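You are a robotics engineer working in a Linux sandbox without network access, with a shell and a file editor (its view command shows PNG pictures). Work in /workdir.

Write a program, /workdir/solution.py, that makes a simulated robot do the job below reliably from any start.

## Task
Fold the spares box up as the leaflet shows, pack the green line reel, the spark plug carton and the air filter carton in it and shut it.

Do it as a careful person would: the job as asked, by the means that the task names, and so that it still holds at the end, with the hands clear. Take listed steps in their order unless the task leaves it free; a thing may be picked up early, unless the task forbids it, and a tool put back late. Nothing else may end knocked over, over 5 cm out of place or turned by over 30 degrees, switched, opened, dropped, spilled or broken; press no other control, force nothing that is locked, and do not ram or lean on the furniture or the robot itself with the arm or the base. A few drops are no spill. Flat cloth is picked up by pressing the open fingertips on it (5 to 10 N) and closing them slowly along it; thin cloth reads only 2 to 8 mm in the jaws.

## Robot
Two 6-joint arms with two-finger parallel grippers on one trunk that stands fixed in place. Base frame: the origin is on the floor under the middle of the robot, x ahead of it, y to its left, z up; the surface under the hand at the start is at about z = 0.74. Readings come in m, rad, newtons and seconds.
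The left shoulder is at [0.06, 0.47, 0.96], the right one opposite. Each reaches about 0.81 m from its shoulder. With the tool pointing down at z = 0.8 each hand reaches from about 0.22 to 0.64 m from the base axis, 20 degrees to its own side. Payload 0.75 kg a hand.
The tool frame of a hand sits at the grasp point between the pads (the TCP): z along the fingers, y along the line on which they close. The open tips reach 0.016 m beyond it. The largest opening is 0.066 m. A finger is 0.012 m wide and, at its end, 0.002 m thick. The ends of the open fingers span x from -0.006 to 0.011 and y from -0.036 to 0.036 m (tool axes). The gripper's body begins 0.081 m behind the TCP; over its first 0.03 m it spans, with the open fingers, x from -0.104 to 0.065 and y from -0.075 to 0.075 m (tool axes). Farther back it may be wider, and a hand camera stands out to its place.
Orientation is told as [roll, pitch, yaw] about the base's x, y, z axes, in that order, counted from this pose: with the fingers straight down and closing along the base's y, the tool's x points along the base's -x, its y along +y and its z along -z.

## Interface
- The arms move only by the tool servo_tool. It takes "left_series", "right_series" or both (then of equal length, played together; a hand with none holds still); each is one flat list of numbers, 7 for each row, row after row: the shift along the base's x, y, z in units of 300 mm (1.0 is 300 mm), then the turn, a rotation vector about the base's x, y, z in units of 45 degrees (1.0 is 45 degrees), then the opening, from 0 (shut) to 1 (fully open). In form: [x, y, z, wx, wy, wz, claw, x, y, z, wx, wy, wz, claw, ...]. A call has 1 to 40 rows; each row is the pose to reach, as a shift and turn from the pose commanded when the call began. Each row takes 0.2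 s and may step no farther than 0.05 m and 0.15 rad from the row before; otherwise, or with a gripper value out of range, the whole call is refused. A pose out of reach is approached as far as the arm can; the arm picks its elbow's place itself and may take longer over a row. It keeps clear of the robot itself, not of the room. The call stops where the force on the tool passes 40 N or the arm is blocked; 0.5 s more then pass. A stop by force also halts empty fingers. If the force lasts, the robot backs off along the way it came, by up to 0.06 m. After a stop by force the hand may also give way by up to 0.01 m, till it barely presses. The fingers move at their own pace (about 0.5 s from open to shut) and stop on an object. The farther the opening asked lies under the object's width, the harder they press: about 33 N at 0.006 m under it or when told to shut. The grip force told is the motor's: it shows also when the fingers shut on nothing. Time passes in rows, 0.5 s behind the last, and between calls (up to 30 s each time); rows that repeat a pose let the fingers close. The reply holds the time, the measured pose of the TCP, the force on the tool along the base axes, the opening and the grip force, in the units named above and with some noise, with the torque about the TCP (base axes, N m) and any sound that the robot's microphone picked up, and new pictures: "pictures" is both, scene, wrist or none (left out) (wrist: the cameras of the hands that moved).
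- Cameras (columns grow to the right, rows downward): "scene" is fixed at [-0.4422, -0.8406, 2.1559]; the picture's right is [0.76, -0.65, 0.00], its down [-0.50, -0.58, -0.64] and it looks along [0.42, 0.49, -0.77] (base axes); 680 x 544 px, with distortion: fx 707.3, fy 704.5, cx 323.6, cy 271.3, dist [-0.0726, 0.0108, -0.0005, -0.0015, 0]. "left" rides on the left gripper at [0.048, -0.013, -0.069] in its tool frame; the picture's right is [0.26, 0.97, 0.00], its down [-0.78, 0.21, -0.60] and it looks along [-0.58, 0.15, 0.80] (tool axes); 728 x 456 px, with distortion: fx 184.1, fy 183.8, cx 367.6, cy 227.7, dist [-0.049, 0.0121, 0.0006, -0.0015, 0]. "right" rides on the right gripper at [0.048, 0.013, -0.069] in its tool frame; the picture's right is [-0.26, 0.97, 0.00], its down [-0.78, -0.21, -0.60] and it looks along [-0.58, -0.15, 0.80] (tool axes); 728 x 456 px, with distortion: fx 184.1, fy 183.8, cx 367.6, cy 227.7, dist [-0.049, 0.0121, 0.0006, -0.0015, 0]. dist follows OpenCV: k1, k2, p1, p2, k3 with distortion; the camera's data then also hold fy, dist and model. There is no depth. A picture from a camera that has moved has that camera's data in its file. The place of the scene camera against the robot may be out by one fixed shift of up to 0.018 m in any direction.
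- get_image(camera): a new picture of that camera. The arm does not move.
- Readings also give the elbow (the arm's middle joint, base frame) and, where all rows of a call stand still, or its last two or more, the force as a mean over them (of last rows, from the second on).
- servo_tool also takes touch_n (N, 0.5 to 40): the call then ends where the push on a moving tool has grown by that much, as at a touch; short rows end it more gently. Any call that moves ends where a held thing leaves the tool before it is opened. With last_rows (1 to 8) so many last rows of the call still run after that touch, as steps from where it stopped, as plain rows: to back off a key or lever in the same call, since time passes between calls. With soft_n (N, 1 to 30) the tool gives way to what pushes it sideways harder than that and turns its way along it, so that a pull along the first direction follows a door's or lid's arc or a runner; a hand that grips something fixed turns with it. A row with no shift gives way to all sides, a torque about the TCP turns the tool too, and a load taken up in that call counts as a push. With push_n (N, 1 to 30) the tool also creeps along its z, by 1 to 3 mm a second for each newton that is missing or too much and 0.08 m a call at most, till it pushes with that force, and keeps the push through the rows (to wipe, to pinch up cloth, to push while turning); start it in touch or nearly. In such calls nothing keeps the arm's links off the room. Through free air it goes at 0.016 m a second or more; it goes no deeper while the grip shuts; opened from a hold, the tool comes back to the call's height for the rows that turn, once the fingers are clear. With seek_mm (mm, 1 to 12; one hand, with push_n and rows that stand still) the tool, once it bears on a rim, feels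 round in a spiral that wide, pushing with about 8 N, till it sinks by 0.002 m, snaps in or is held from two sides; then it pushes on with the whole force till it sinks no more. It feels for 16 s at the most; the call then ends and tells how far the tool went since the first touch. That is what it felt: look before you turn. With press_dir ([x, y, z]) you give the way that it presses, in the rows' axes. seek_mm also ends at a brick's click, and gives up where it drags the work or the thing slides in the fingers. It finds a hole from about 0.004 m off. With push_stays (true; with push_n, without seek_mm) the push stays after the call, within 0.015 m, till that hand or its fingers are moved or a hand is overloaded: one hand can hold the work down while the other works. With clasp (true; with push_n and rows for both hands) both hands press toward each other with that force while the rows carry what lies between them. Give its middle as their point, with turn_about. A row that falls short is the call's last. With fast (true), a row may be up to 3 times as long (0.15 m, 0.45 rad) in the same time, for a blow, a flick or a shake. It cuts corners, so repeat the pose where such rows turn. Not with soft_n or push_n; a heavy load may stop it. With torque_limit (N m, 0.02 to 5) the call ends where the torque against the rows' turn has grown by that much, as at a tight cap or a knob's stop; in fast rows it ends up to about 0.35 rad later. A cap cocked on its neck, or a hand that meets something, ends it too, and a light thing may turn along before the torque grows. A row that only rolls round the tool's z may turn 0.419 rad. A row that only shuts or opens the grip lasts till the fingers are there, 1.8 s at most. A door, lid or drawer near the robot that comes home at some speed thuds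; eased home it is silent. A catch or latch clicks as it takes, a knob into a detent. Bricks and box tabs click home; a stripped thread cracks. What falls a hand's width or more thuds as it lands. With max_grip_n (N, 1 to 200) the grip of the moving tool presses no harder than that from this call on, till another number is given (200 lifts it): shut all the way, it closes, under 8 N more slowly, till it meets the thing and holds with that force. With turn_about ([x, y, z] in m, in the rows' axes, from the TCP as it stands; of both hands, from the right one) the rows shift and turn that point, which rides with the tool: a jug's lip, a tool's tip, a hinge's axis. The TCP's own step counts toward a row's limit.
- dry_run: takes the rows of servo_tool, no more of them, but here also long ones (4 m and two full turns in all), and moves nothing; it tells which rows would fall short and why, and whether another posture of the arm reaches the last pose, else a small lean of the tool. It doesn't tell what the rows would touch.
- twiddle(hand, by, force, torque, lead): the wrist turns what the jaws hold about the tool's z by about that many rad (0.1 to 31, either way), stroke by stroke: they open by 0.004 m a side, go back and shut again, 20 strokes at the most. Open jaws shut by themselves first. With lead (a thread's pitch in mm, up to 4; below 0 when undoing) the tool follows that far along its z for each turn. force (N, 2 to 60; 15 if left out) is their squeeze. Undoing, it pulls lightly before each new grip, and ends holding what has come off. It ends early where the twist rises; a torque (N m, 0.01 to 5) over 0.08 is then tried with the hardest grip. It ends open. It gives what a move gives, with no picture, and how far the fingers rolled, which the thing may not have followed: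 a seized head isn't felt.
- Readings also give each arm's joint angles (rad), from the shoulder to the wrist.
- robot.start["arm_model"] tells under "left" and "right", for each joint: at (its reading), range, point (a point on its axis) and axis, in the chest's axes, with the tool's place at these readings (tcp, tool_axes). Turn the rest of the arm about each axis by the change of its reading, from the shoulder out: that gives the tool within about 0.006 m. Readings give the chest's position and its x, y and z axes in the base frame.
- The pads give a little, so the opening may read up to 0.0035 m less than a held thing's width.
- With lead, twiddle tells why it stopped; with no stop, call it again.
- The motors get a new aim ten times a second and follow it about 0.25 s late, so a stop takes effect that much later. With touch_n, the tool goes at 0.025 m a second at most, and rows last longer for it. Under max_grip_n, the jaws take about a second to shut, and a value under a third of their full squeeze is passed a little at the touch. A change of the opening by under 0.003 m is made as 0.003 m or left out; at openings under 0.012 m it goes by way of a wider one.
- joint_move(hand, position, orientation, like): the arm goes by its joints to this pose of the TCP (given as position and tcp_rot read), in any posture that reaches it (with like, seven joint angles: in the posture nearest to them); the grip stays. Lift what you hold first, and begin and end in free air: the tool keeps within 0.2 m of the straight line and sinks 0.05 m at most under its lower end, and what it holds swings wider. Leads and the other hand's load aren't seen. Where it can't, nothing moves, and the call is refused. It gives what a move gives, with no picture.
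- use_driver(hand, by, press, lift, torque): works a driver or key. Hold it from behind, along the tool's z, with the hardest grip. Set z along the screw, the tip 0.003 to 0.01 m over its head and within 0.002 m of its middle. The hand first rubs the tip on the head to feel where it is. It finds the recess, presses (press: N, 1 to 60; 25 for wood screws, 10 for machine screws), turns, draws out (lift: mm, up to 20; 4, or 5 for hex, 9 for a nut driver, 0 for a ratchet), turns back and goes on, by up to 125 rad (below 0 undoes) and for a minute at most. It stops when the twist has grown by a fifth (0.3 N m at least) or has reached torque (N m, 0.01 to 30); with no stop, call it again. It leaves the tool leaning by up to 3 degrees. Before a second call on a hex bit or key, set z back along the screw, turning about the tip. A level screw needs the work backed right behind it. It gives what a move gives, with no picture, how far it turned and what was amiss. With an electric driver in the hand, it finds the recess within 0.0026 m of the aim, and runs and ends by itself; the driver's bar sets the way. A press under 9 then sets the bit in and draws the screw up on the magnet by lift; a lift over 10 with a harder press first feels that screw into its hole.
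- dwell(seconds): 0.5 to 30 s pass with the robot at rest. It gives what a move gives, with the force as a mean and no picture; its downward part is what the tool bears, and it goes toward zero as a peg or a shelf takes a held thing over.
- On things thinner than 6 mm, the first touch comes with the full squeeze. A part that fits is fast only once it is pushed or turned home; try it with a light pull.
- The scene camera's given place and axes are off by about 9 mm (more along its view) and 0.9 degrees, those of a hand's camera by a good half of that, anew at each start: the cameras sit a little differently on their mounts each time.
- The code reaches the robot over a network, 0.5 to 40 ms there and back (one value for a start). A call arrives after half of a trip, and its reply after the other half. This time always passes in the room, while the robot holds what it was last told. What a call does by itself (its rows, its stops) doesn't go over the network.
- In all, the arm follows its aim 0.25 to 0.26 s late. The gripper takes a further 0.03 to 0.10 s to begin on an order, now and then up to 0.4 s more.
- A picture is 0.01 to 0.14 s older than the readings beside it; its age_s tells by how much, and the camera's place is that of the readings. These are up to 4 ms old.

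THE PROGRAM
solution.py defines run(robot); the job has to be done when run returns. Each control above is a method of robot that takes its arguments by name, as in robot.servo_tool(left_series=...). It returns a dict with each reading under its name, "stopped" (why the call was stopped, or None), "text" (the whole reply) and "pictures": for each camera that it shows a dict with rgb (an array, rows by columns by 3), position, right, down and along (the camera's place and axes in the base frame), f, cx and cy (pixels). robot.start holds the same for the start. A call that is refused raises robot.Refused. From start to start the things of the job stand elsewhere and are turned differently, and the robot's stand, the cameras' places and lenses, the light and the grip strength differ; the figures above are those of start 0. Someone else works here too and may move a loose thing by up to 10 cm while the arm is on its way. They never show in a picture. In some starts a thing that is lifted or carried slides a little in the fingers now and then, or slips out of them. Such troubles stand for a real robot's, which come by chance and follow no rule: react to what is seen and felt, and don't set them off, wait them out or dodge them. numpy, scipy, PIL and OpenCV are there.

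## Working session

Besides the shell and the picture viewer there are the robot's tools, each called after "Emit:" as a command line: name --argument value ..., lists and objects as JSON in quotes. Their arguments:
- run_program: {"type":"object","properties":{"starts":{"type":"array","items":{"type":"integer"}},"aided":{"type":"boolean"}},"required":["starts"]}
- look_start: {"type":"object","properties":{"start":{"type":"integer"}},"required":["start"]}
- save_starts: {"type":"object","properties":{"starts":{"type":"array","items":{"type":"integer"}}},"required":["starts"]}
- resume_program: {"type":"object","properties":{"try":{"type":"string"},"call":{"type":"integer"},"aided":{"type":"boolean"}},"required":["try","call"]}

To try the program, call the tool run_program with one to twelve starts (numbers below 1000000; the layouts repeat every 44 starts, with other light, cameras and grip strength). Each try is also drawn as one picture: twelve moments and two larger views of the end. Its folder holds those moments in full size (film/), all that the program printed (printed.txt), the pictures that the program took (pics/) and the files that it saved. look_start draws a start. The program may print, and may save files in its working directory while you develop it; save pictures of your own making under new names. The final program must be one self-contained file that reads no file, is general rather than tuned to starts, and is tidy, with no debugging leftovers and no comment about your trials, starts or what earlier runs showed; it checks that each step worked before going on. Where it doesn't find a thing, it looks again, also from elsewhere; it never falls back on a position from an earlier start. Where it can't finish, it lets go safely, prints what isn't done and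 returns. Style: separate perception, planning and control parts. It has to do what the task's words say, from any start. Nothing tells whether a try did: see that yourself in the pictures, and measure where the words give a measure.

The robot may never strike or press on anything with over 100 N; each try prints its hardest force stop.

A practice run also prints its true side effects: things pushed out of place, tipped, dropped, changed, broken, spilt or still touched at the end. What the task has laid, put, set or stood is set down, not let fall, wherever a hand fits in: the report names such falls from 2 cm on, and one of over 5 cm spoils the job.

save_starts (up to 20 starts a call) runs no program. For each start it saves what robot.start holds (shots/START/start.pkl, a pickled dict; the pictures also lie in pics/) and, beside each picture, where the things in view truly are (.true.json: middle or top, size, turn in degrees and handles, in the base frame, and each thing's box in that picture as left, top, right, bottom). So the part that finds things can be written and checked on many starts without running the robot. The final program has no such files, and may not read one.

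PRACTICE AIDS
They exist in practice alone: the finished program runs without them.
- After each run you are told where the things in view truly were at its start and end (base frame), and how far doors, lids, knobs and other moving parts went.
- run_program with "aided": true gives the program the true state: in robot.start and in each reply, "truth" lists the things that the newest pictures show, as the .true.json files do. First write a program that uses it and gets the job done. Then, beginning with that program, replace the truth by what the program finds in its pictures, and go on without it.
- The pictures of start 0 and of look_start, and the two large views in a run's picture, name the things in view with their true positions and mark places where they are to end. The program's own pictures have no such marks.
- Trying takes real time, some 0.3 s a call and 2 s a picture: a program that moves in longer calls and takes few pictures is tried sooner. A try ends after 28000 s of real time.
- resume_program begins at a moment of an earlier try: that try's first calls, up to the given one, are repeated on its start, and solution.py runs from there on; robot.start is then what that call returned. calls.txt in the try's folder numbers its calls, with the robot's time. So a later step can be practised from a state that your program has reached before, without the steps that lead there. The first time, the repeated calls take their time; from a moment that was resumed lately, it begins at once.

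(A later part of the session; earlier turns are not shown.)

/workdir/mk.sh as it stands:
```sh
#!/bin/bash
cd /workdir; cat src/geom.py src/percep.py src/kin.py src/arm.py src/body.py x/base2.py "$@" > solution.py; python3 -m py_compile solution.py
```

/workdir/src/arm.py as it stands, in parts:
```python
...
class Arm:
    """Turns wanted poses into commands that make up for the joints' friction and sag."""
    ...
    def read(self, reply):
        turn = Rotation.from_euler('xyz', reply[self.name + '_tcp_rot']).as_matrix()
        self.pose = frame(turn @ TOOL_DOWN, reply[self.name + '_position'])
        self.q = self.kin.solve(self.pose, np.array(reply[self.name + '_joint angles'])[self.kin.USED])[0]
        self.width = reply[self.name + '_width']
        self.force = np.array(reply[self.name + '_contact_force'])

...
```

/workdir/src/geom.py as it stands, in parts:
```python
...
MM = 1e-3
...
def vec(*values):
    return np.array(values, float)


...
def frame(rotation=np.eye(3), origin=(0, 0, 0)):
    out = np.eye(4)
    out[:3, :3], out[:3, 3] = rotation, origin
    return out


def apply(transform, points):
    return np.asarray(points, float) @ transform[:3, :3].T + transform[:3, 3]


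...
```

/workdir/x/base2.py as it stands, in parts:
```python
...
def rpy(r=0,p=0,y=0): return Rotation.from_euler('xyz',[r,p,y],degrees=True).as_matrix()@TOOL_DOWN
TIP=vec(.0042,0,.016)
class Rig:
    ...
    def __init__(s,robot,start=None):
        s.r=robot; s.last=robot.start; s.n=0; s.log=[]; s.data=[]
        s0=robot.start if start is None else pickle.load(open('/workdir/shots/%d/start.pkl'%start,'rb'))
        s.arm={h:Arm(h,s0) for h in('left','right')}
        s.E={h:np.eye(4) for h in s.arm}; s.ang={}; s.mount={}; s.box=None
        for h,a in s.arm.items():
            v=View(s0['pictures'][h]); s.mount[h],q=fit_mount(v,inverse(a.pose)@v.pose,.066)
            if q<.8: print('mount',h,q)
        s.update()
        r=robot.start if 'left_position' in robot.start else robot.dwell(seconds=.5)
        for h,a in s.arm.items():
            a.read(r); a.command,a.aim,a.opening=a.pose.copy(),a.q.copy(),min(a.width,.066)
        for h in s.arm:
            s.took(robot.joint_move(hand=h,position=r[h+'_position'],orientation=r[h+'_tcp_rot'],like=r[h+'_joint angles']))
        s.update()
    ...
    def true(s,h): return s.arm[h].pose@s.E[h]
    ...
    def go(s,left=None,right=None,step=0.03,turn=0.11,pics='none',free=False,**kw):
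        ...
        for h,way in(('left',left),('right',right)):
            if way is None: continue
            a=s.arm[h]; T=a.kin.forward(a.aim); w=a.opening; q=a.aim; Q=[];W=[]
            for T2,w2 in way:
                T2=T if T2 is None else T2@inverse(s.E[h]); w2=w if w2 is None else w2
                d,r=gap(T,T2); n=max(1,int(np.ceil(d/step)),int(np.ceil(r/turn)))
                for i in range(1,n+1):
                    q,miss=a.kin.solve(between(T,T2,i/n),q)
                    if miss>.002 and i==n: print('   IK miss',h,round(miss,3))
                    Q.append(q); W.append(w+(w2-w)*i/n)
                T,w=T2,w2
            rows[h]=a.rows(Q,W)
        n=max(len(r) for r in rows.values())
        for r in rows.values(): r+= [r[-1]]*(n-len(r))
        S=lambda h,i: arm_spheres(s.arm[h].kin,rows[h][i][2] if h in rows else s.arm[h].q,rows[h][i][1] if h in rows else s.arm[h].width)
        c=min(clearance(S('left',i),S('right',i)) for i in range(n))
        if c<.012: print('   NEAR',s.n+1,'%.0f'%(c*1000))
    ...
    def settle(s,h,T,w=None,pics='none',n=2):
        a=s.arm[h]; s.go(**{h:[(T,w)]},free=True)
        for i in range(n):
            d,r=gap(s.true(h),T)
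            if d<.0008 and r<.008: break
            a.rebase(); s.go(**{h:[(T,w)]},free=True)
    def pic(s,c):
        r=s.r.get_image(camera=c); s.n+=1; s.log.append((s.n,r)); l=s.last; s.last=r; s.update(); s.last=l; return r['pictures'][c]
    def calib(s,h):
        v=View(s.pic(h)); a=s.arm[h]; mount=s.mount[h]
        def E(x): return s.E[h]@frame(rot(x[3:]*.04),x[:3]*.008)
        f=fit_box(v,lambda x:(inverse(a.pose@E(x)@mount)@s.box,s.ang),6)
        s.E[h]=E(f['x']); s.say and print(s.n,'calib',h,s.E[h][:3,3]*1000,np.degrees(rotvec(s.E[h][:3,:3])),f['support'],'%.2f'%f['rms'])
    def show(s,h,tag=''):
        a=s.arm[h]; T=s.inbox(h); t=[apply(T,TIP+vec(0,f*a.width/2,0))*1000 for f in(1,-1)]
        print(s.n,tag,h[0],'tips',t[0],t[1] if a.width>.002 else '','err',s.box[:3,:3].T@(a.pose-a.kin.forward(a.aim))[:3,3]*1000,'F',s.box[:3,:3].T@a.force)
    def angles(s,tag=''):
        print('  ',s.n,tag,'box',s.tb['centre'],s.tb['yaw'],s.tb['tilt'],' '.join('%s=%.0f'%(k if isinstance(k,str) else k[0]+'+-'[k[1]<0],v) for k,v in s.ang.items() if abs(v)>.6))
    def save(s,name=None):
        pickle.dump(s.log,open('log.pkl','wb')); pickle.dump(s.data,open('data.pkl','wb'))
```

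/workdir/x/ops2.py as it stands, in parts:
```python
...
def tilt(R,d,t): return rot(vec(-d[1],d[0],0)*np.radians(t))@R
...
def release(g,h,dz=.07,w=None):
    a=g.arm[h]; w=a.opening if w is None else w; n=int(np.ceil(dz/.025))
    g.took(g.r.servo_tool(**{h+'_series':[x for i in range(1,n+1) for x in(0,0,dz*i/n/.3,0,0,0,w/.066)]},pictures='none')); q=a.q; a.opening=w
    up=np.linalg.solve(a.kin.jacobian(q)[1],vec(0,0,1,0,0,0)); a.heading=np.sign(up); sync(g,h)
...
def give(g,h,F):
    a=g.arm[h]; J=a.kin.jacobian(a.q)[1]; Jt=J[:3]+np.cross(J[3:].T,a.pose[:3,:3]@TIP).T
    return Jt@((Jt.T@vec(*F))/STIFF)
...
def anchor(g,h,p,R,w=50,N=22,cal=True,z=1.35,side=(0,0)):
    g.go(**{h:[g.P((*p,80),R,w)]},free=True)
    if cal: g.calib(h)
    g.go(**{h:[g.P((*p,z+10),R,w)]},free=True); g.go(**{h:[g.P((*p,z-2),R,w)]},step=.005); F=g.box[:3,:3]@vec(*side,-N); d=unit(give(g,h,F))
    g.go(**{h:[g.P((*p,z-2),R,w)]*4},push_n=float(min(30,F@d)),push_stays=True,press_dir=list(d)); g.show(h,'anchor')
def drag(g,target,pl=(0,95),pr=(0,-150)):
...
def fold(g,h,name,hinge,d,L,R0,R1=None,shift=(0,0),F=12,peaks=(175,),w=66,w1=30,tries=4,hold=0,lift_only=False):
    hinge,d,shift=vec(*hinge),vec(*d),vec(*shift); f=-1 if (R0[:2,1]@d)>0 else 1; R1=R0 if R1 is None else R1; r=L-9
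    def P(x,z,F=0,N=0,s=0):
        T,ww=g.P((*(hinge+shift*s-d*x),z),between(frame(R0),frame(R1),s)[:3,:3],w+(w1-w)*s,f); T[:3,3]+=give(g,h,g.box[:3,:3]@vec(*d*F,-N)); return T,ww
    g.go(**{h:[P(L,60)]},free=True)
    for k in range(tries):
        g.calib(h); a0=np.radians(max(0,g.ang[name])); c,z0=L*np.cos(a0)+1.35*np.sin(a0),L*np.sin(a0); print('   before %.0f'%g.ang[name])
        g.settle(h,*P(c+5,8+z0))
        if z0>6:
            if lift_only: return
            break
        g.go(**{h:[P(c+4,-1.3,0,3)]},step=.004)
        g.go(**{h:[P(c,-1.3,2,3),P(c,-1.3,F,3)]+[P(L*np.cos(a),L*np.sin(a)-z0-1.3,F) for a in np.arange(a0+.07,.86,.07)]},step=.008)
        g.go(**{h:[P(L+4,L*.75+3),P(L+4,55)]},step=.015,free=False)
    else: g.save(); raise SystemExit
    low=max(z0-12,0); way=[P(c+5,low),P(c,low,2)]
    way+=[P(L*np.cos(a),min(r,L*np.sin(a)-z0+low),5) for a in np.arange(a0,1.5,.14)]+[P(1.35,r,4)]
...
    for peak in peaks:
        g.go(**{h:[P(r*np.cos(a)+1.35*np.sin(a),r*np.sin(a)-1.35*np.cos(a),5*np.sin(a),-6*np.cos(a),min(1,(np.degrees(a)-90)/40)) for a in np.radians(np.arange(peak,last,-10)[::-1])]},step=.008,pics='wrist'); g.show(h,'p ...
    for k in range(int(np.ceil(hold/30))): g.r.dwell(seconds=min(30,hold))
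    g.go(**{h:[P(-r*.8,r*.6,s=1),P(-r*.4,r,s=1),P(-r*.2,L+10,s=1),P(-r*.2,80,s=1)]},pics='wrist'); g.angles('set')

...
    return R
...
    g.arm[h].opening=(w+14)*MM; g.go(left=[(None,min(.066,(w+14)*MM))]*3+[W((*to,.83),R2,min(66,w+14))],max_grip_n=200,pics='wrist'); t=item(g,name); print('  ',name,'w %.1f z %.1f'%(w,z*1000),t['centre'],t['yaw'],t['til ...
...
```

Emit:
resume_program --try "038_start8" --call 40 --aided true

```text
start 8: the program ran to its end; ended at 345 s after 57 calls; force stops 0; side effects: spares box is still touched; spares box right side is still touched; picture: runs/039_start8/film.png
truly, at the start (base frame, m): spares box middle [0.425, -0.163, 0.741], turned -169.0 degrees; green line reel middle [0.348, 0.196, 0.749], turned -109.0 degrees; spares box inside top [0.425, -0.165, 0.743], turned -169.0 degrees; spark plug carton middle [0.446, 0.175, 0.749], turned -116.0 degrees; air filter carton middle [0.539, 0.202, 0.748], turned -74.0 degrees; spares box inner wall middle [0.397, -0.02, 0.741], turned to 0.0 degrees (shut 90.0, open 0.0); spares box right side middle [0.323, -0.183, 0.741], turned to 0.0 degrees (shut 90.0, open 0.0); spares box right front ear middle [0.304, -0.088, 0.741], turned to -0.0 degrees (shut 90.0, open 0.0); spares box wall top middle [0.402, -0.045, 0.741], turned to -0.0 degrees (shut 90.0, open 0.0); spares box front wall middle [0.407, -0.071, 0.741], turned to -0.0 degrees (shut 90.0, open 0.0); spares box right back ear middle [0.341, -0.275, 0.741], turned to 0.0 degrees (shut 90.0, open 0.0); spares box left front ear middle [0.509, -0.048, 0.741], turned to -0.0 degrees (shut 90.0, open 0.0); spares box back wall middle [0.443, -0.256, 0.741], turned to -0.0 degrees (shut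 90.0, open 0.0); spares box left side middle [0.527, -0.143, 0.741], turned to 0.0 degrees (shut 90.0, open 0.0); spares box right lid wing middle [0.369, -0.364, 0.741], turned to 0.0 degrees (shut 90.0, open 0.0); spares box left back ear middle [0.545, -0.235, 0.741], turned to 0.0 degrees (shut 90.0, open 0.0)
truly, at the end (base frame, m): spares box middle [0.375, -0.047, 0.741], turned 179.0 degrees; green line reel middle [0.348, 0.196, 0.749], turned -109.0 degrees; spares box inside top [0.375, -0.049, 0.743], turned 179.0 degrees; spark plug carton middle [0.446, 0.175, 0.749], turned -116.0 degrees; spares box right side middle [0.271, -0.045, 0.741], turned to -0.0 degrees (shut 90.0, open 0.0); spares box right back ear middle [0.269, -0.139, 0.742], turned to 0.0 degrees (shut 90.0, open 0.0); spares box back wall middle [0.373, -0.141, 0.741], turned to 0.0 degrees (shut 90.0, open 0.0); spares box left back ear middle [0.462, -0.142, 0.763], turned to -9.2 degrees (shut 90.0, open 0.0); spares box left side middle [0.459, -0.048, 0.764], turned to 82.6 degrees (shut 90.0, open 0.0); spares box right lid wing middle [0.278, -0.231, 0.742], turned to 0.2 degrees (shut 90.0, open 0.0); spares box right front ear middle [0.273, 0.052, 0.742], turned to 0.0 degrees (shut 90.0, open 0.0); spares box front wall middle [0.377, 0.047, 0.742], turned to 0.0 degrees (shut 90.0, open 0.0); spares box lid middle [0.372, -0.23, 0.742], turned to -0.0 degrees (shut 90.0, open 0.0); spares box left front ear middle [0.466, 0.048, 0.763], turned to -9.2 degrees (shut 90.0, open 0.0); spares box left lid wing middle [0.466, -0.235, 0.742], turned to 0.1 degrees (shut 90.0, open 0.0); spares box wall top middle [0.377, 0.073, 0.742], turned to -0.0 degrees (shut 90.0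, open 0.0)
truly, parts that move: spares box inner wall turns from 90 (shut) to 0 (open) degrees: 0 at the start, 0 to 0.1 on the way, 0.1 at the end; spares box right side turns from 90 (shut) to 0 (open) degrees: 0 at the start, 0 to 0 on the way, -0 at the end; spares box right front ear turns from 90 (shut) to 0 (open) degrees: -0 at the start, -0 to -0 on the way, 0 at the end; spares box wall top turns from 90 (shut) to 0 (open) degrees: -0 at the start, -0 to -0 on the way, -0 at the end; spares box front wall turns from 90 (shut) to 0 (open) degrees: -0 at the start, -0 to -0 on the way, 0 at the end; spares box right back ear turns from 90 (shut) to 0 (open) degrees: 0 at the start, 0 to 0 on the way, 0 at the end; spares box left front ear turns from 90 (shut) to 0 (open) degrees: -0 at the start, -24.6 to -0 on the way, -9.2 at the end; spares box back wall turns from 90 (shut) to 0 (open) degrees: -0 at the start, -0 to -0 on the way, 0 at the end
front ear+=-9
17 up r tips [ 77.7 -42.   33.9] [ 14.  -41.3  50.6] err [ 4.2 -4.  -1.7] F [ 7.7  5.6 -2.5]
   17  box [0.376, -0.046, 0.741] 179.0 0 back ear+=-9 side+=99 front ear+=-9
18 p143 r tips [ 51.8 -42.2  27.1] [ 22.5 -41.9  34.4] err [ 6.7  0.8 10.2] F [5.5 3.  4.7]
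   18  box [0.376, -0.046, 0.741] 179.0 0 back ear+=-14 side+=141 front ear+=-14
   19 held 10 box [0.376, -0.046, 0.741] 179.0 0 back ear+=-17 side+=142 front ear+=-17
   20 set box [0.376, -0.046, 0.741] 179.0 0 back ear+=-9 side+=83 front ear+=-9
real 29.481943607330322
   22 before box [0.376, -0.046, 0.741] 179.0 0 back ear+=-9 side+=82 front ear+=-9
26 up r tips [ 78.1 -41.8  33.6] [ 14.4 -41.4  50.6] err [ 4.7 -2.8 -1.9] F [ 7.4  5.1 -2.4]
   26  box [0.376, -0.046, 0.741] 179.0 0 back ear+=-9 side+=99 front ear+=-9
27 p143 r tips [ 51.9 -41.1  27.5] [ 22.8 -41.   34.9] err [ 7.1  1.9 10.6] F [6.1 2.7 5. ]
   27  box [0.376, -0.046, 0.741] 179.0 0 back ear+=-13 side+=140 front ear+=-13
   28 held 30 box [0.376, -0.046, 0.741] 179.0 0 back ear+=-17 side+=141 front ear+=-17
   29 set box [0.376, -0.046, 0.741] 179.0 0 back ear+=-9 side+=82 front ear+=-9
real 54.683088064193726
   31 before box [0.376, -0.046, 0.741] 179.0 0 back ear+=-9 side+=82 front ear+=-9
35 up r tips [ 77.9 -42.   34.5] [ 14.3 -41.5  51.6] err [ 4.6 -3.  -1. ] F [ 7.2  5.3 -3.3]
   35  box [0.376, -0.046, 0.741] 179.0 0 back ear+=-9 side+=99 front ear+=-9
36 p143 r tips [ 51.7 -41.2  26.8] [ 22.7 -41.1  34.3] err [6.9 1.7 9.9] F [5.7 2.8 4.5]
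   36  box [0.376, -0.046, 0.741] 179.0 0 back ear+=-15 side+=141 front ear+=-15
   37 held 60 box [0.375, -0.047, 0.741] 179.0 0 back ear+=-17 side+=141 front ear+=-17
   38 set box [0.375, -0.047, 0.741] 179.0 0 back ear+=-9 side+=83 front ear+=-9
real 89.02052783966064
   40 before box [0.375, -0.047, 0.741] 179.0 0 back ear+=-9 side+=83 front ear+=-9
44 up r tips [ 77.1 -41.3  33.7] [ 13.4 -40.8  50.7] err [ 3.7 -2.3 -1.8] F [ 7.1  4.9 -2.5]
   44  box [0.375, -0.047, 0.741] 179.0 0 back ear+=-9 side+=100 front ear+=-9
45 p143 r tips [ 50.8 -40.5  27.3] [ 22.2 -40.5  34.6] err [ 6.2  2.5 10.4] F [4.9 3.4 5.6]
   45  box [0.375, -0.047, 0.741] 179.0 0 back ear+=-14 side+=141 front ear+=-14
   46 held 120 box [0.375, -0.047, 0.741] 179.0 0 back ear+=-17 side+=141 front ear+=-17
   47 set box [0.375, -0.047, 0.741] 179.0 0 back ear+=-9 side+=83 front ear+=-9
real 170.77287983894348
   48 30 s later box [0.375, -0.047, 0.741] 179.0 0 back ear+=-9 side+=83 front ear+=-9
```

```bash
cd /workdir
python3 - <<'E'
s=open('/workdir/x/ops2.py').read()
s+='''
def stance(g,h,p,least=15,t=0,d=(1,0),yaw=None):
    """closing along box x, leaning to own side as much as reach needs"""
    sg=1 if h=='left' else -1
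    for th in range(least,50,2):
        R=tilt(tilt(rpy(0,0,90*sg if yaw is None else yaw),(0,sg),th),d,t); w=apply(g.box,vec(*p,0)*MM-R[:,2]*.223)
        if np.hypot(w[0]-.06,w[1]-.47*sg)<.585: break
    return R
def item(g,name):
    return [x for n,r in [(0,g.r.start)]+g.log for x in r.get('truth') or [] if x['name']==name][-1]
def W(p,R,w): return frame(R,vec(*p)-R@TIP),w*MM
def carry(g,name,to,yaw_to,z_to=.74,lean_to=0,over=.05):
    h='left'; t=item(g,name); x,y,_=t['centre']; size=t['size'][1]*1000; yaw=-90 if 'reel' in name else (t['yaw']+170)%180-170
    R=rpy(0,0,yaw); g.go(left=[W((x,y,.83),R,66)],free=True); g.calib(h); t=item(g,name); x,y,_=t['centre']
    g.settle(h,*W((x,y,.775),R,66)); g.go(left=[W((x,y,.747),R,66)],step=.008)
    g.arm[h].opening=0; g.go(left=[(None,0)]*6,max_grip_n=7); w=g.arm[h].width*1000; z=apply(g.true(h),TIP)[2]-.74
    R2=tilt(rpy(0,0,yaw_to),(0,1),lean_to)
    g.go(left=[W((x,y,.74+z+over),R,0),W((*to,.74+z+over),R2,0)],free=True); g.settle(h,*W((*to,z_to+z+.012),R2,0)); g.go(left=[W((*to,z_to+z-.002),R2,0)],step=.005)
    g.arm[h].opening=(w+14)*MM; g.go(left=[(None,min(.066,(w+14)*MM))]*3+[W((*to,.83),R2,min(66,w+14))],max_grip_n=200,pics='wrist'); t=item(g,name); print('  ',name,'w %.1f z %.1f'%(w,z*1000),t['centre'],t['yaw'],t['tilt'])
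def away(g,h): 
    sg=1 if h=='left' else -1; g.go(**{h:[W((.36,.2*sg,.88),tilt(rpy(0,0,90*sg),(0,sg),15),66)]})
def job(g,name,hinge,d,L,spot,peak,shift=(0,0),t=-12,least=8,h='right',R=None,**kw):
    o='left' if h=='right' else 'right'; d=vec(*d); e=vec(*hinge)-d*L
    R=stance(g,h,e+d*33,least,t,d) if R is None else R
    g.go(**{h:[g.P((*(e+d*20),85),R,66)]},free=True)
    anchor(g,o,spot,stance(g,o,spot,18),w=60,N=26,side=-5*d)
    fold(g,h,name,hinge,d,L,R,shift=shift,peaks=(peak,),hold=5,**kw); release(g,o)
'''
s=s.replace('''    if hold: g.pic(h); g.angles("held %d"%hold)\n''','')
s=s.replace("g.go(**{h:way},step=.008,pics='wrist'); g.show(h,'up'); g.angles(); last=90","g.go(**{h:way},step=.008); last=90").replace("g.angles('before')","print('   before %.0f'%g.ang[name])")
open('/workdir/x/ops2.py','w').write(s)
E
cat > x/e14.py <<'E'
def run(robot):
    g=Rig(robot,8)
    carry(g,'green line reel',(.27,.31),-90); carry(g,'spark plug carton',(.345,.30),-90); carry(g,'air filter carton',(.42,.29),-90)
    drag(g,frame(np.eye(3),(.38,.0,.7414)))
    job(g,('wing',1),(77,-175),(-1,0),38,(-30,-145),175,shift=(0,-35))
    job(g,('wing',-1),(-77,-175),(1,0),38,(10,-145),175,shift=(0,-35),t=-8)
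    job(g,'flap',(0,-249.5),(0,1),36.8,(0,-135),180,R=tilt(rpy(0,0,0),(0,1),-20))
    job(g,('side',1),(81.5,-50),(-1,0),45.5,(-50,-25),152,shift=(0,-5),least=12)
    job(g,('side',-1),(-81.5,-10),(1,0),45.5,(30,15),152,shift=(0,-45),t=-8,least=15)
    g.pic('scene'); g.save()
E
./mk.sh x/ops2.py x/e14.py
```

```text
(no output)
```

Emit:
run_program --starts '[8]' --aided true

```text
start 8: the program crashed; ended at 40 s after 30 calls; force stops 0; side effects: none; picture: runs/040_start8/film.png
truly, at the start (base frame, m): spares box middle [0.425, -0.163, 0.741], turned -169.0 degrees; green line reel middle [0.348, 0.196, 0.749], turned -109.0 degrees; spares box inside top [0.425, -0.165, 0.743], turned -169.0 degrees; spark plug carton middle [0.446, 0.175, 0.749], turned -116.0 degrees; air filter carton middle [0.539, 0.202, 0.748], turned -74.0 degrees; spares box inner wall middle [0.397, -0.02, 0.741], turned to 0.0 degrees (shut 90.0, open 0.0); spares box right side middle [0.323, -0.183, 0.741], turned to 0.0 degrees (shut 90.0, open 0.0); spares box right front ear middle [0.304, -0.088, 0.741], turned to -0.0 degrees (shut 90.0, open 0.0); spares box wall top middle [0.402, -0.045, 0.741], turned to -0.0 degrees (shut 90.0, open 0.0); spares box front wall middle [0.407, -0.071, 0.741], turned to -0.0 degrees (shut 90.0, open 0.0); spares box right back ear middle [0.341, -0.275, 0.741], turned to 0.0 degrees (shut 90.0, open 0.0); spares box left front ear middle [0.509, -0.048, 0.741], turned to -0.0 degrees (shut 90.0, open 0.0); spares box back wall middle [0.443, -0.256, 0.741], turned to -0.0 degrees (shut 90.0, open 0.0); spares box left side middle [0.527, -0.143, 0.741], turned to 0.0 degrees (shut 90.0, open 0.0); spares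 box right lid wing middle [0.369, -0.364, 0.741], turned to 0.0 degrees (shut 90.0, open 0.0); spares box left back ear middle [0.545, -0.235, 0.741], turned to 0.0 degrees (shut 90.0, open 0.0)
truly, at the end (base frame, m): spares box middle [0.425, -0.163, 0.741], turned -169.0 degrees; green line reel middle [0.268, 0.31, 0.749], turned -109.0 degrees; spares box inside top [0.425, -0.165, 0.743], turned -169.0 degrees; spark plug carton middle [0.343, 0.301, 0.749], turned -89.0 degrees; air filter carton middle [0.539, 0.202, 0.748], turned -74.0 degrees; spares box left front ear middle [0.509, -0.048, 0.741], turned to -0.0 degrees (shut 90.0, open 0.0); spares box inner wall middle [0.397, -0.02, 0.741], turned to 0.0 degrees (shut 90.0, open 0.0); spares box wall top middle [0.402, -0.045, 0.741], turned to -0.0 degrees (shut 90.0, open 0.0); spares box right side middle [0.323, -0.183, 0.741], turned to 0.0 degrees (shut 90.0, open 0.0); spares box front wall middle [0.407, -0.071, 0.741], turned to -0.0 degrees (shut 90.0, open 0.0); spares box right front ear middle [0.304, -0.088, 0.741], turned to -0.0 degrees (shut 90.0, open 0.0); spares box right back ear middle [0.341, -0.275, 0.741], turned to 0.0 degrees (shut 90.0, open 0.0); spares box back wall middle [0.443, -0.256, 0.741], turned to -0.0 degrees (shut 90.0, open 0.0); spares box left side middle [0.527, -0.143, 0.741], turned to 0.0 degrees (shut 90.0, open 0.0); spares box right lid wing middle [0.369, -0.364, 0.741], turned to 0.0 degrees (shut 90.0, open 0.0); spares box left back ear middle [0.545, -0.235, 0.741], turned to 0.0 degrees (shut 90.0, open 0.0)
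truly, parts that move: spares box inner wall turns from 90 (shut) to 0 (open) degrees: 0 at the start, 0 to 0 on the way, 0 at the end; spares box right side turns from 90 (shut) to 0 (open) degrees: 0 at the start, 0 to 0 on the way, 0 at the end; spares box right front ear turns from 90 (shut) to 0 (open) degrees: -0 at the start, -0 to -0 on the way, -0 at the end; spares box wall top turns from 90 (shut) to 0 (open) degrees: -0 at the start, -0 to -0 on the way, -0 at the end; spares box front wall turns from 90 (shut) to 0 (open) degrees: -0 at the start, -0 to -0 on the way, -0 at the end; spares box right back ear turns from 90 (shut) to 0 (open) degrees: 0 at the start, 0 to 0 on the way, 0 at the end; spares box left front ear turns from 90 (shut) to 0 (open) degrees: -0 at the start, -0 to -0 on the way, -0 at the end; spares box back wall turns from 90 (shut) to 0 (open) degrees: -0 at the start, -0 to -0 on the way, -0 at the end
   green line reel w 47.3 z 5.1 [0.268, 0.31, 0.749] -109.0 0
   spark plug carton w 18.4 z 5.4 [0.343, 0.301, 0.749] -89.0 0
Traceback (most recent call last):
  File "solution.py", line 608, in run
    carry(g,'green line reel',(.27,.31),-90); carry(g,'spark plug carton',(.345,.30),-90); carry(g,'air filter carton',(.42,.29),-90)
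                                                                                           ~~~~~^^^^^^^^^^^^^^^^^^^^^^^^^^^^^^^^^^^^^
  File "solution.py", line 592, in carry
    R=rpy(0,0,yaw); g.go(left=[W((x,y,.83),R,66)],free=True); g.calib(h); t=item(g,name); x,y,_=t['centre']
                                                              ~~~~~~~^^^
  File "solution.py", line 510, in calib
    s.E[h]=E(f['x']); s.say and print(s.n,'calib',h,s.E[h][:3,3]*1000,np.degrees(rotvec(s.E[h][:3,:3])),f['support'],'%.2f'%f['rms'])
             ~^^^^^
TypeError: 'NoneType' object is not subscriptable
```

```bash
cd /workdir && python3 - <<'E'
s=open('x/base2.py').read()
s=s.replace("        s.E[h]=E(f['x']);","        if not f or f['support']<25: print('   no calib',s.n); return\n        s.E[h]=E(f['x']);")
open('x/base2.py','w').write(s)
s=open('x/e14.py').read()
s=s.replace("carry(g,'green line reel',(.27,.31),-90); carry(g,'spark plug carton',(.345,.30),-90); ","g.go(left=[W((.42,.1,.86),rpy(0,0,-90),66)],pics='wrist'); g.calib('left'); ")
open('x/e14.py','w').write(s)
s=open('x/ops2.py').read()
s=s.replace("[(0,g.r.start)]+g.log","[(0,g.s0)]+[(0,g.r.start)]+g.log")
open('x/ops2.py','w').write(s)
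s=open('x/base2.py').read()
s=s.replace("        s.arm={h:Arm(h,s0)","        s.s0=s0; s.arm={h:Arm(h,s0)")
open('x/base2.py','w').write(s)
E
./mk.sh x/ops2.py x/e14.py; tail -5 runs/040_start8/calls.txt
```

```text
26 35.2 s servo_tool
27 36.3 s servo_tool
28 38.2 s servo_tool
29 40.3 s servo_tool
30 40.3 s get_image
```

Emit:
resume_program --try "040_start8" --call 28 --aided true

```text
start 8: the program ran to its end; ended at 157 s after 88 calls; force stops 0; side effects: spares box lid is still touched; picture: runs/041_start8/film.png
truly, at the start (base frame, m): spares box middle [0.425, -0.163, 0.741], turned -169.0 degrees; green line reel middle [0.348, 0.196, 0.749], turned -109.0 degrees; spares box inside top [0.425, -0.165, 0.743], turned -169.0 degrees; spark plug carton middle [0.446, 0.175, 0.749], turned -116.0 degrees; air filter carton middle [0.539, 0.202, 0.748], turned -74.0 degrees; spares box inner wall middle [0.397, -0.02, 0.741], turned to 0.0 degrees (shut 90.0, open 0.0); spares box right side middle [0.323, -0.183, 0.741], turned to 0.0 degrees (shut 90.0, open 0.0); spares box right front ear middle [0.304, -0.088, 0.741], turned to -0.0 degrees (shut 90.0, open 0.0); spares box wall top middle [0.402, -0.045, 0.741], turned to -0.0 degrees (shut 90.0, open 0.0); spares box front wall middle [0.407, -0.071, 0.741], turned to -0.0 degrees (shut 90.0, open 0.0); spares box right back ear middle [0.341, -0.275, 0.741], turned to 0.0 degrees (shut 90.0, open 0.0); spares box left front ear middle [0.509, -0.048, 0.741], turned to -0.0 degrees (shut 90.0, open 0.0); spares box back wall middle [0.443, -0.256, 0.741], turned to -0.0 degrees (shut 90.0, open 0.0); spares box left side middle [0.527, -0.143, 0.741], turned to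 0.0 degrees (shut 90.0, open 0.0); spares box right lid wing middle [0.369, -0.364, 0.741], turned to 0.0 degrees (shut 90.0, open 0.0); spares box left back ear middle [0.545, -0.235, 0.741], turned to 0.0 degrees (shut 90.0, open 0.0)
truly, at the end (base frame, m): spares box middle [0.394, 0.006, 0.742], turned -179.0 degrees; spares box inside top [0.394, 0.005, 0.743], turned -179.0 degrees; spark plug carton middle [0.343, 0.301, 0.749], turned -89.0 degrees; spares box lid middle [0.397, -0.177, 0.741], turned to 0.1 degrees (shut 90.0, open 0.0); spares box back wall middle [0.396, -0.088, 0.742], turned to -0.1 degrees (shut 90.0, open 0.0); spares box right lid wing middle [0.304, -0.181, 0.742], turned to 1.3 degrees (shut 90.0, open 0.0); spares box right back ear middle [0.292, -0.089, 0.742], turned to 0.0 degrees (shut 90.0, open 0.0); spares box left lid wing middle [0.471, -0.179, 0.758], turned to 101.0 degrees (shut 90.0, open 0.0); spares box lid flap middle [0.399, -0.261, 0.742], turned to 0.2 degrees (shut 90.0, open 0.0); spares box left back ear middle [0.5, -0.086, 0.742], turned to 0.0 degrees (shut 90.0, open 0.0); spares box right side middle [0.29, 0.004, 0.742], turned to 0.1 degrees (shut 90.0, open 0.0); spares box left side middle [0.498, 0.008, 0.742], turned to 0.0 degrees (shut 90.0, open 0.0); spares box front wall middle [0.393, 0.1, 0.742], turned to -0.0 degrees (shut 90.0, open 0.0); spares box wall top middle [0.392, 0.126, 0.742], turned to -0.1 degrees (shut 90.0, open 0.0); spares box left front ear middle [0.497, 0.105, 0.742], turned to 0.0 degrees (shut 90.0, open 0.0); spares box inner wall middle [0.392, 0.152, 0.742], turned to 0.1 degrees (shut 90.0, open 0.0)
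truly, parts that move: spares box inner wall turns from 90 (shut) to 0 (open) degrees: 0 at the start, 0 to 0.1 on the way, 0.1 at the end; spares box right side turns from 90 (shut) to 0 (open) degrees: 0 at the start, 0 to 0.1 on the way, 0.1 at the end; spares box right front ear turns from 90 (shut) to 0 (open) degrees: -0 at the start, -0 to -0 on the way, 0 at the end; spares box wall top turns from 90 (shut) to 0 (open) degrees: -0 at the start, -0.1 to 0.1 on the way, -0.1 at the end; spares box front wall turns from 90 (shut) to 0 (open) degrees: -0 at the start, -0 to -0 on the way, -0 at the end; spares box right back ear turns from 90 (shut) to 0 (open) degrees: 0 at the start, 0 to 0 on the way, 0 at the end; spares box left front ear turns from 90 (shut) to 0 (open) degrees: -0 at the start, -0 to -0 on the way, 0 at the end; spares box back wall turns from 90 (shut) to 0 (open) degrees: -0 at the start, -0.1 to -0 on the way, -0.1 at the end
   air filter carton w 37.2 z 3.0 [0.42, 0.288, 0.748] -89.0 0
22  l tips [ 0.2 97.   3.2]  err [ 3.4 -5.4 18. ] F [ 0.2 -1.9  9.8]
22  r tips [  -3.7 -151.     1.5]  err [2.7 0.2 7. ] F [-4.4  0.5 21. ]
   23  box [0.389, -0.026, 0.742] -176.0 0 
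   24  box [0.381, 0.0, 0.742] -178.0 0 
   25  box [0.378, 0.002, 0.742] -179.0 0 
35 anchor l tips [ -58.5 -149.6    5.8] [   2.7 -149.5    6.7] err [ 1.9 -4.1  6.6] F [ 1.7 -3.2 13.3]
   before 0
   before 15
49 p175 r tips [  54.7 -194.     6.1] [  25.9 -196.7   11.8] err [0.2 7.3 7.4] F [-0.6  1.4 10.9]
   49  box [0.384, -0.009, 0.742] 174.0 0 wing+=172
   50 set box [0.384, -0.009, 0.742] 174.0 0 wing+=101
58 anchor l tips [ -18.7 -149.9    5.9] [  42.4 -148.4    6.7] err [ 1.6 -3.9  6.5] F [ 2.8 -2.5 12.8]
   before 0
   before 1
   before 0
   before 0
   NEAR 86 10
```

```bash
cd /workdir && cat >> x/ops2.py <<'E'
def trial(g,h,name,hinge,d,L,R0,F,N=3,stages=(10,20,35),w=66):
    hinge,d=vec(*hinge),vec(*d); f=-1 if (R0[:2,1]@d)>0 else 1
    def P(x,z,F=0,N=0):
        T,ww=g.P((*(hinge-d*x),z),R0,w,f); T[:3,3]+=give(g,h,g.box[:3,:3]@vec(*d*F,-N)); return T,ww
    def look(tag):
        b=g.box; E=g.E[h]; g.calib(h); g.show(h,'%s a=%.1f'%(tag,g.ang[name])); g.E[h]=E; g.box=b
    g.go(**{h:[P(L,60)]},free=True); g.calib(h); a0=np.radians(max(0,g.ang[name])); c,z0=L*np.cos(a0)+1.35*np.sin(a0),L*np.sin(a0)
    g.settle(h,*P(c+4,8+z0)); g.go(**{h:[P(c+4,-1.3,0,N)]},step=.004); look('down'); print(give(g,h,vec(*d*F,0))*1000,give(g,h,(0,0,-N))*1000)
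    g.go(**{h:[P(c,-1.3,2,N)]},step=.008); look('touch'); g.go(**{h:[P(c,-1.3,F,N)]},step=.008); look('in'); last=np.degrees(a0)
    for top in stages:
        if top<last+2: continue
        g.go(**{h:[P(L*np.cos(a),L*np.sin(a)-z0-1.3,F) for a in np.radians(np.arange(top,last,-4)[::-1])]}); last=top; look('a%d'%top)
        if g.ang[name]<top-14: break
    g.go(**{h:[P(L+8,L*np.sin(np.radians(last))+5)]},step=.015); g.go(**{h:[P(L+8,60)]},pics='wrist'); g.angles('set')
E
cat > x/e15.py <<'E'
def run(robot):
    g=Rig(robot,8); g.pic('right'); d=vec(1,0); h='right'
    R=stance(g,h,(-82,-175),8,-8,d); g.go(right=[g.P((-95,-175,85),R,66)],free=True)
    anchor(g,'left',(10,-145),stance(g,'left',(10,-145),18),w=60,N=26,side=-5*d)
    for t,least,N in((-8,8,3),(-12,0,6)):
        trial(g,h,('wing',-1),(-77,-175),d,38,stance(g,h,(-82,-175),least,t,d),12,N)
    g.save()
E
./mk.sh x/ops2.py x/e15.py; sed -n 77,83p runs/041_start8/calls.txt
```

```text
77 105.8 s servo_tool
78 111.4 s dwell
79 112.9 s servo_tool
80 114.0 s servo_tool
81 114.7 s joint_move
82 116.4 s servo_tool
83 117.5 s servo_tool
```

Emit:
resume_program --try "041_start8" --call 80 --aided true

```text
start 8: the program ran to its end; ended at 145 s after 43 calls; force stops 0; side effects: spares box lid is still touched; picture: runs/042_start8/film.png
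truly, at the start (base frame, m): spares box middle [0.425, -0.163, 0.741], turned -169.0 degrees; green line reel middle [0.348, 0.196, 0.749], turned -109.0 degrees; spares box inside top [0.425, -0.165, 0.743], turned -169.0 degrees; spark plug carton middle [0.446, 0.175, 0.749], turned -116.0 degrees; air filter carton middle [0.539, 0.202, 0.748], turned -74.0 degrees; spares box inner wall middle [0.397, -0.02, 0.741], turned to 0.0 degrees (shut 90.0, open 0.0); spares box right side middle [0.323, -0.183, 0.741], turned to 0.0 degrees (shut 90.0, open 0.0); spares box right front ear middle [0.304, -0.088, 0.741], turned to -0.0 degrees (shut 90.0, open 0.0); spares box wall top middle [0.402, -0.045, 0.741], turned to -0.0 degrees (shut 90.0, open 0.0); spares box front wall middle [0.407, -0.071, 0.741], turned to -0.0 degrees (shut 90.0, open 0.0); spares box right back ear middle [0.341, -0.275, 0.741], turned to 0.0 degrees (shut 90.0, open 0.0); spares box left front ear middle [0.509, -0.048, 0.741], turned to -0.0 degrees (shut 90.0, open 0.0); spares box back wall middle [0.443, -0.256, 0.741], turned to -0.0 degrees (shut 90.0, open 0.0); spares box left side middle [0.527, -0.143, 0.741], turned to 0.0 degrees (shut 90.0, open 0.0); spares box right lid wing middle [0.369, -0.364, 0.741], turned to 0.0 degrees (shut 90.0, open 0.0); spares box left back ear middle [0.545, -0.235, 0.741], turned to 0.0 degrees (shut 90.0, open 0.0)
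truly, at the end (base frame, m): spares box middle [0.389, -0.003, 0.742], turned 175.0 degrees; green line reel middle [0.268, 0.31, 0.749], turned -109.0 degrees; spares box inside top [0.388, -0.005, 0.743], turned 175.0 degrees; spark plug carton middle [0.343, 0.301, 0.749], turned -89.0 degrees; spares box back wall middle [0.38, -0.097, 0.741], turned to -0.0 degrees (shut 90.0, open 0.0); spares box lid middle [0.372, -0.186, 0.741], turned to 0.0 degrees (shut 90.0, open 0.0); spares box right lid wing middle [0.279, -0.18, 0.746], turned to 15.0 degrees (shut 90.0, open 0.0); spares box left lid wing middle [0.445, -0.195, 0.758], turned to 101.0 degrees (shut 90.0, open 0.0); spares box left back ear middle [0.484, -0.106, 0.742], turned to 0.0 degrees (shut 90.0, open 0.0); spares box right back ear middle [0.277, -0.087, 0.742], turned to 0.0 degrees (shut 90.0, open 0.0); spares box lid flap middle [0.365, -0.27, 0.742], turned to 0.2 degrees (shut 90.0, open 0.0); spares box left side middle [0.492, -0.012, 0.742], turned to 0.0 degrees (shut 90.0, open 0.0); spares box right side middle [0.285, 0.006, 0.742], turned to 0.1 degrees (shut 90.0, open 0.0); spares box front wall middle [0.397, 0.091, 0.742], turned to -0.0 degrees (shut 90.0, open 0.0); spares box left front ear middle [0.501, 0.084, 0.742], turned to 0.0 degrees (shut 90.0, open 0.0); spares box wall top middle [0.399, 0.117, 0.742], turned to -0.1 degrees (shut 90.0, open 0.0)
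truly, parts that move: spares box inner wall turns from 90 (shut) to 0 (open) degrees: 0 at the start, 0 to 0.1 on the way, 0.1 at the end; spares box right side turns from 90 (shut) to 0 (open) degrees: 0 at the start, 0 to 0.1 on the way, 0.1 at the end; spares box right front ear turns from 90 (shut) to 0 (open) degrees: -0 at the start, -0 to -0 on the way, 0 at the end; spares box wall top turns from 90 (shut) to 0 (open) degrees: -0 at the start, -0.1 to 0.1 on the way, -0.1 at the end; spares box front wall turns from 90 (shut) to 0 (open) degrees: -0 at the start, -0 to -0 on the way, -0 at the end; spares box right back ear turns from 90 (shut) to 0 (open) degrees: 0 at the start, 0 to 0 on the way, 0 at the end; spares box left front ear turns from 90 (shut) to 0 (open) degrees: -0 at the start, -0 to -0 on the way, 0 at the end; spares box back wall turns from 90 (shut) to 0 (open) degrees: -0 at the start, -0 to -0 on the way, -0 at the end
   IK miss left 0.003
   IK miss left 0.003
   IK miss left 0.003
   IK miss left 0.003
   IK miss left 0.003
9 anchor l tips [ -18.8 -149.5    6.5] [  42.2 -148.3    7.6] err [ 1.  -3.2  5.1] F [ 2.9  2.  15.6]
15 down a=0.2 r tips [ -54.3 -176.1    7.1] [-119.5 -176.5   -1.4] err [0.7 0.5 3. ] F [-1.4 -3.6 17. ]
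[19.  -1.3  5.1] [-1.3 -1.7 -1.8]
17 touch a=0.2 r tips [ -54.1 -175.1    7. ] [-119.5 -176.5   -1.3] err [-6.4  1.3  2.4] F [-8.7 -9.1 15.2]
19 in a=0.2 r tips [ -49.5 -173.3    6.6] [-114.9 -175.8   -1.2] err [-17.7   4.1  -1.7] F [-12.2  -5.5   7.7]
21 a10 a=5.8 r tips [ -49.2 -174.4    9.8] [-114.7 -175.7    2.4] err [-17.3   1.1  -6.6] F [-8.8 -0.5 -4.8]
23 a20 a=14.8 r tips [ -48.4 -174.7   15.6] [-113.9 -175.7    8.3] err [-17.6   1.3  -7. ] F [-9.3 -0.5 -5.9]
25 a35 a=31.9 r tips [ -44.4 -175.3   26.6] [-109.8 -175.9   18.8] err [-18.    1.3  -5.6] F [-10.2  -2.1  -3.7]
   27 set box [0.389, -0.003, 0.742] 175.0 0 wing+=101 wing-=10
33 down a=10.3 r tips [ -56.  -176.6   11.8] [-120.1 -177.3   -1.5] err [0.7 0.4 3. ] F [ 0.4 -1.9 14.8]
[18.4 -2.6  4.6] [-2.3 -3.1 -3.4]
35 touch a=10.3 r tips [ -55.4 -175.6   10.3] [-120.2 -177.1   -1.7] err [-6.3  1.5  2. ] F [-8.7 -7.5 13.8]
37 in a=10.2 r tips [ -48.6 -174.3   11.1] [-113.3 -176.2   -1.2] err [-14.9   5.4  -1.4] F [-12.   -3.8   5.2]
39 a20 a=20.2 r tips [ -47.2 -174.    16.6] [-112.  -176.2    4.8] err [-18.    2.7  -5.2] F [-11.2  -2.7  -2.3]
41 a35 a=35.4 r tips [ -43.  -174.2   25.7] [-107.9 -176.5   14.2] err [-18.9   3.1  -5.2] F [-11.3  -2.5  -1.6]
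   43 set box [0.389, -0.003, 0.742] 175.0 0 wing+=101 wing-=15
```

```bash
cd /workdir
python3 - <<'E'
s=open('x/ops2.py').read()
s=s.replace("g.go(**{h:[P(c,-1.3,2,3),P(c,-1.3,F,3)]+[P(L*np.cos(a),L*np.sin(a)-z0-1.3,F) for a in np.arange(a0+.07,.86,.07)]},step=.008)",
"g.go(**{h:[P(c,-1.3,2,3)]+[P(c,-1.3,F,3)]*3},step=.008)\n        g.go(**{h:[P(L*np.cos(a),L*np.sin(a)-z0-1.3,F) for a in np.arange(a0+.07,.9,.07)]},step=.008)")
s=s.replace("if miss>.002","if miss>.004")
open('x/ops2.py','w').write(s)
E
sed -i 's/if miss>.002 and/if miss>.005 and/' x/base2.py
cat > x/e15.py <<'E'
def run(robot):
    g=Rig(robot,8); g.pic('right'); release(g,'left')
    job(g,('wing',-1),(-77,-175),(1,0),38,(10,-135),175,shift=(0,-35),t=-8)
    job(g,'flap',(0,-249.5),(0,1),36.8,(0,-135),180,R=tilt(rpy(0,0,0),(0,1),-20))
    job(g,('side',1),(81.5,-50),(-1,0),45.5,(-50,-25),152,shift=(0,-5),least=12)
    job(g,('side',-1),(-81.5,-10),(1,0),45.5,(30,15),152,shift=(0,-45),t=-8,least=15)
    g.pic('scene'); g.save()
E
./mk.sh x/ops2.py x/e15.py
```

```text
(no output)
```

Emit:
resume_program --try "042_start8" --call 123 --aided true

```text
start 8: the program ran to its end; ended at 218 s after 59 calls; force stops 0; side effects: spares box lid is still touched; picture: runs/043_start8/film.png
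truly, at the start (base frame, m): spares box middle [0.425, -0.163, 0.741], turned -169.0 degrees; green line reel middle [0.348, 0.196, 0.749], turned -109.0 degrees; spares box inside top [0.425, -0.165, 0.743], turned -169.0 degrees; spark plug carton middle [0.446, 0.175, 0.749], turned -116.0 degrees; air filter carton middle [0.539, 0.202, 0.748], turned -74.0 degrees; spares box inner wall middle [0.397, -0.02, 0.741], turned to 0.0 degrees (shut 90.0, open 0.0); spares box right side middle [0.323, -0.183, 0.741], turned to 0.0 degrees (shut 90.0, open 0.0); spares box right front ear middle [0.304, -0.088, 0.741], turned to -0.0 degrees (shut 90.0, open 0.0); spares box wall top middle [0.402, -0.045, 0.741], turned to -0.0 degrees (shut 90.0, open 0.0); spares box front wall middle [0.407, -0.071, 0.741], turned to -0.0 degrees (shut 90.0, open 0.0); spares box right back ear middle [0.341, -0.275, 0.741], turned to 0.0 degrees (shut 90.0, open 0.0); spares box left front ear middle [0.509, -0.048, 0.741], turned to -0.0 degrees (shut 90.0, open 0.0); spares box back wall middle [0.443, -0.256, 0.741], turned to -0.0 degrees (shut 90.0, open 0.0); spares box left side middle [0.527, -0.143, 0.741], turned to 0.0 degrees (shut 90.0, open 0.0); spares box right lid wing middle [0.369, -0.364, 0.741], turned to 0.0 degrees (shut 90.0, open 0.0); spares box left back ear middle [0.545, -0.235, 0.741], turned to 0.0 degrees (shut 90.0, open 0.0)
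truly, at the end (base frame, m): spares box middle [0.376, 0.004, 0.742], turned 175.0 degrees; spares box inside top [0.375, 0.003, 0.743], turned 175.0 degrees; spark plug carton middle [0.343, 0.301, 0.749], turned -89.0 degrees; air filter carton middle [0.42, 0.288, 0.748], turned -89.0 degrees; spares box back wall middle [0.367, -0.09, 0.741], turned to -0.0 degrees (shut 90.0, open 0.0); spares box lid middle [0.359, -0.178, 0.741], turned to 0.1 degrees (shut 90.0, open 0.0); spares box lid flap middle [0.351, -0.262, 0.741], turned to -0.0 degrees (shut 90.0, open 0.0); spares box left lid wing middle [0.432, -0.188, 0.758], turned to 101.0 degrees (shut 90.0, open 0.0); spares box right lid wing middle [0.285, -0.174, 0.758], turned to 101.1 degrees (shut 90.0, open 0.0); spares box right back ear middle [0.264, -0.079, 0.742], turned to 0.0 degrees (shut 90.0, open 0.0); spares box left side middle [0.479, -0.005, 0.742], turned to 0.0 degrees (shut 90.0, open 0.0); spares box right side middle [0.272, 0.014, 0.742], turned to 0.1 degrees (shut 90.0, open 0.0); spares box front wall middle [0.384, 0.098, 0.742], turned to -0.0 degrees (shut 90.0, open 0.0); spares box left front ear middle [0.488, 0.091, 0.742], turned to 0.0 degrees (shut 90.0, open 0.0); spares box wall top middle [0.387, 0.124, 0.742], turned to -0.1 degrees (shut 90.0, open 0.0); spares box right front ear middle [0.281, 0.11, 0.742], turned to 0.0 degrees (shut 90.0, open 0.0)
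truly, parts that move: spares box inner wall turns from 90 (shut) to 0 (open) degrees: 0 at the start, 0 to 0 on the way, 0 at the end; spares box right side turns from 90 (shut) to 0 (open) degrees: 0 at the start, 0 to 0.1 on the way, 0.1 at the end; spares box right front ear turns from 90 (shut) to 0 (open) degrees: -0 at the start, -0 to -0 on the way, 0 at the end; spares box wall top turns from 90 (shut) to 0 (open) degrees: -0 at the start, -0.1 to -0 on the way, -0.1 at the end; spares box front wall turns from 90 (shut) to 0 (open) degrees: -0 at the start, -0 to -0 on the way, -0 at the end; spares box right back ear turns from 90 (shut) to 0 (open) degrees: 0 at the start, 0 to 0 on the way, 0 at the end; spares box left front ear turns from 90 (shut) to 0 (open) degrees: -0 at the start, -0 to -0 on the way, 0 at the end; spares box back wall turns from 90 (shut) to 0 (open) degrees: -0 at the start, -0.1 to -0 on the way, -0 at the end
11 anchor l tips [ -17.5 -138.8    6.9] [  43.2 -137.3    8.2] err [ 2.6 -2.8  7.7] F [ 3.9 -0.8 13.7]
   before 15
17 p175 r tips [ -20.1 -205.4   10.8] [ -50.5 -204.9    6.2] err [2.6 6.5 6.5] F [-4.  -2.9 16.8]
   17  box [0.386, -0.003, 0.742] 176.0 0 wing-=172 wing+=101
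   18 set box [0.386, -0.003, 0.742] 176.0 0 wing-=101 wing+=101
26 anchor l tips [ -27.6 -139.9    6.1] [  33.4 -138.9    7.5] err [ 2.6 -4.1  7.1] F [ 2.1  1.5 15.5]
   before 0
   before 1
   before 1
   before 1
```

```bash
cd /workdir && sed -i "s/g.show(h,'%s a=%.1f'%(tag,g.ang\[name\]))/g.show(h,'%s a=%.1f lid %.1f'%(tag,g.ang[name],g.ang['lid']))/" x/ops2.py && cat > x/e15.py <<'E'
def run(robot):
    g=Rig(robot,8); g.pic('right'); d=vec(0,1); h='right'
    R=tilt(rpy(0,0,0),d,-20); g.go(right=[g.P((0,-270,85),R,66)],free=True)
    anchor(g,'left',(0,-135),stance(g,'left',(0,-135),18),w=60,N=26,side=-5*d)
    for t,F in((-20,12),(-10,16)):
        trial(g,h,'flap',(0,-249.5),d,36.8,tilt(rpy(0,0,0),d,t),F,3)
    g.save()
E
./mk.sh x/ops2.py x/e15.py; sed -n 140,146p runs/043_start8/calls.txt
```

```text
140 162.6 s servo_tool
141 168.1 s dwell
142 169.6 s servo_tool
143 170.7 s servo_tool
144 171.4 s joint_move
145 174.9 s servo_tool
146 176.0 s servo_tool
```

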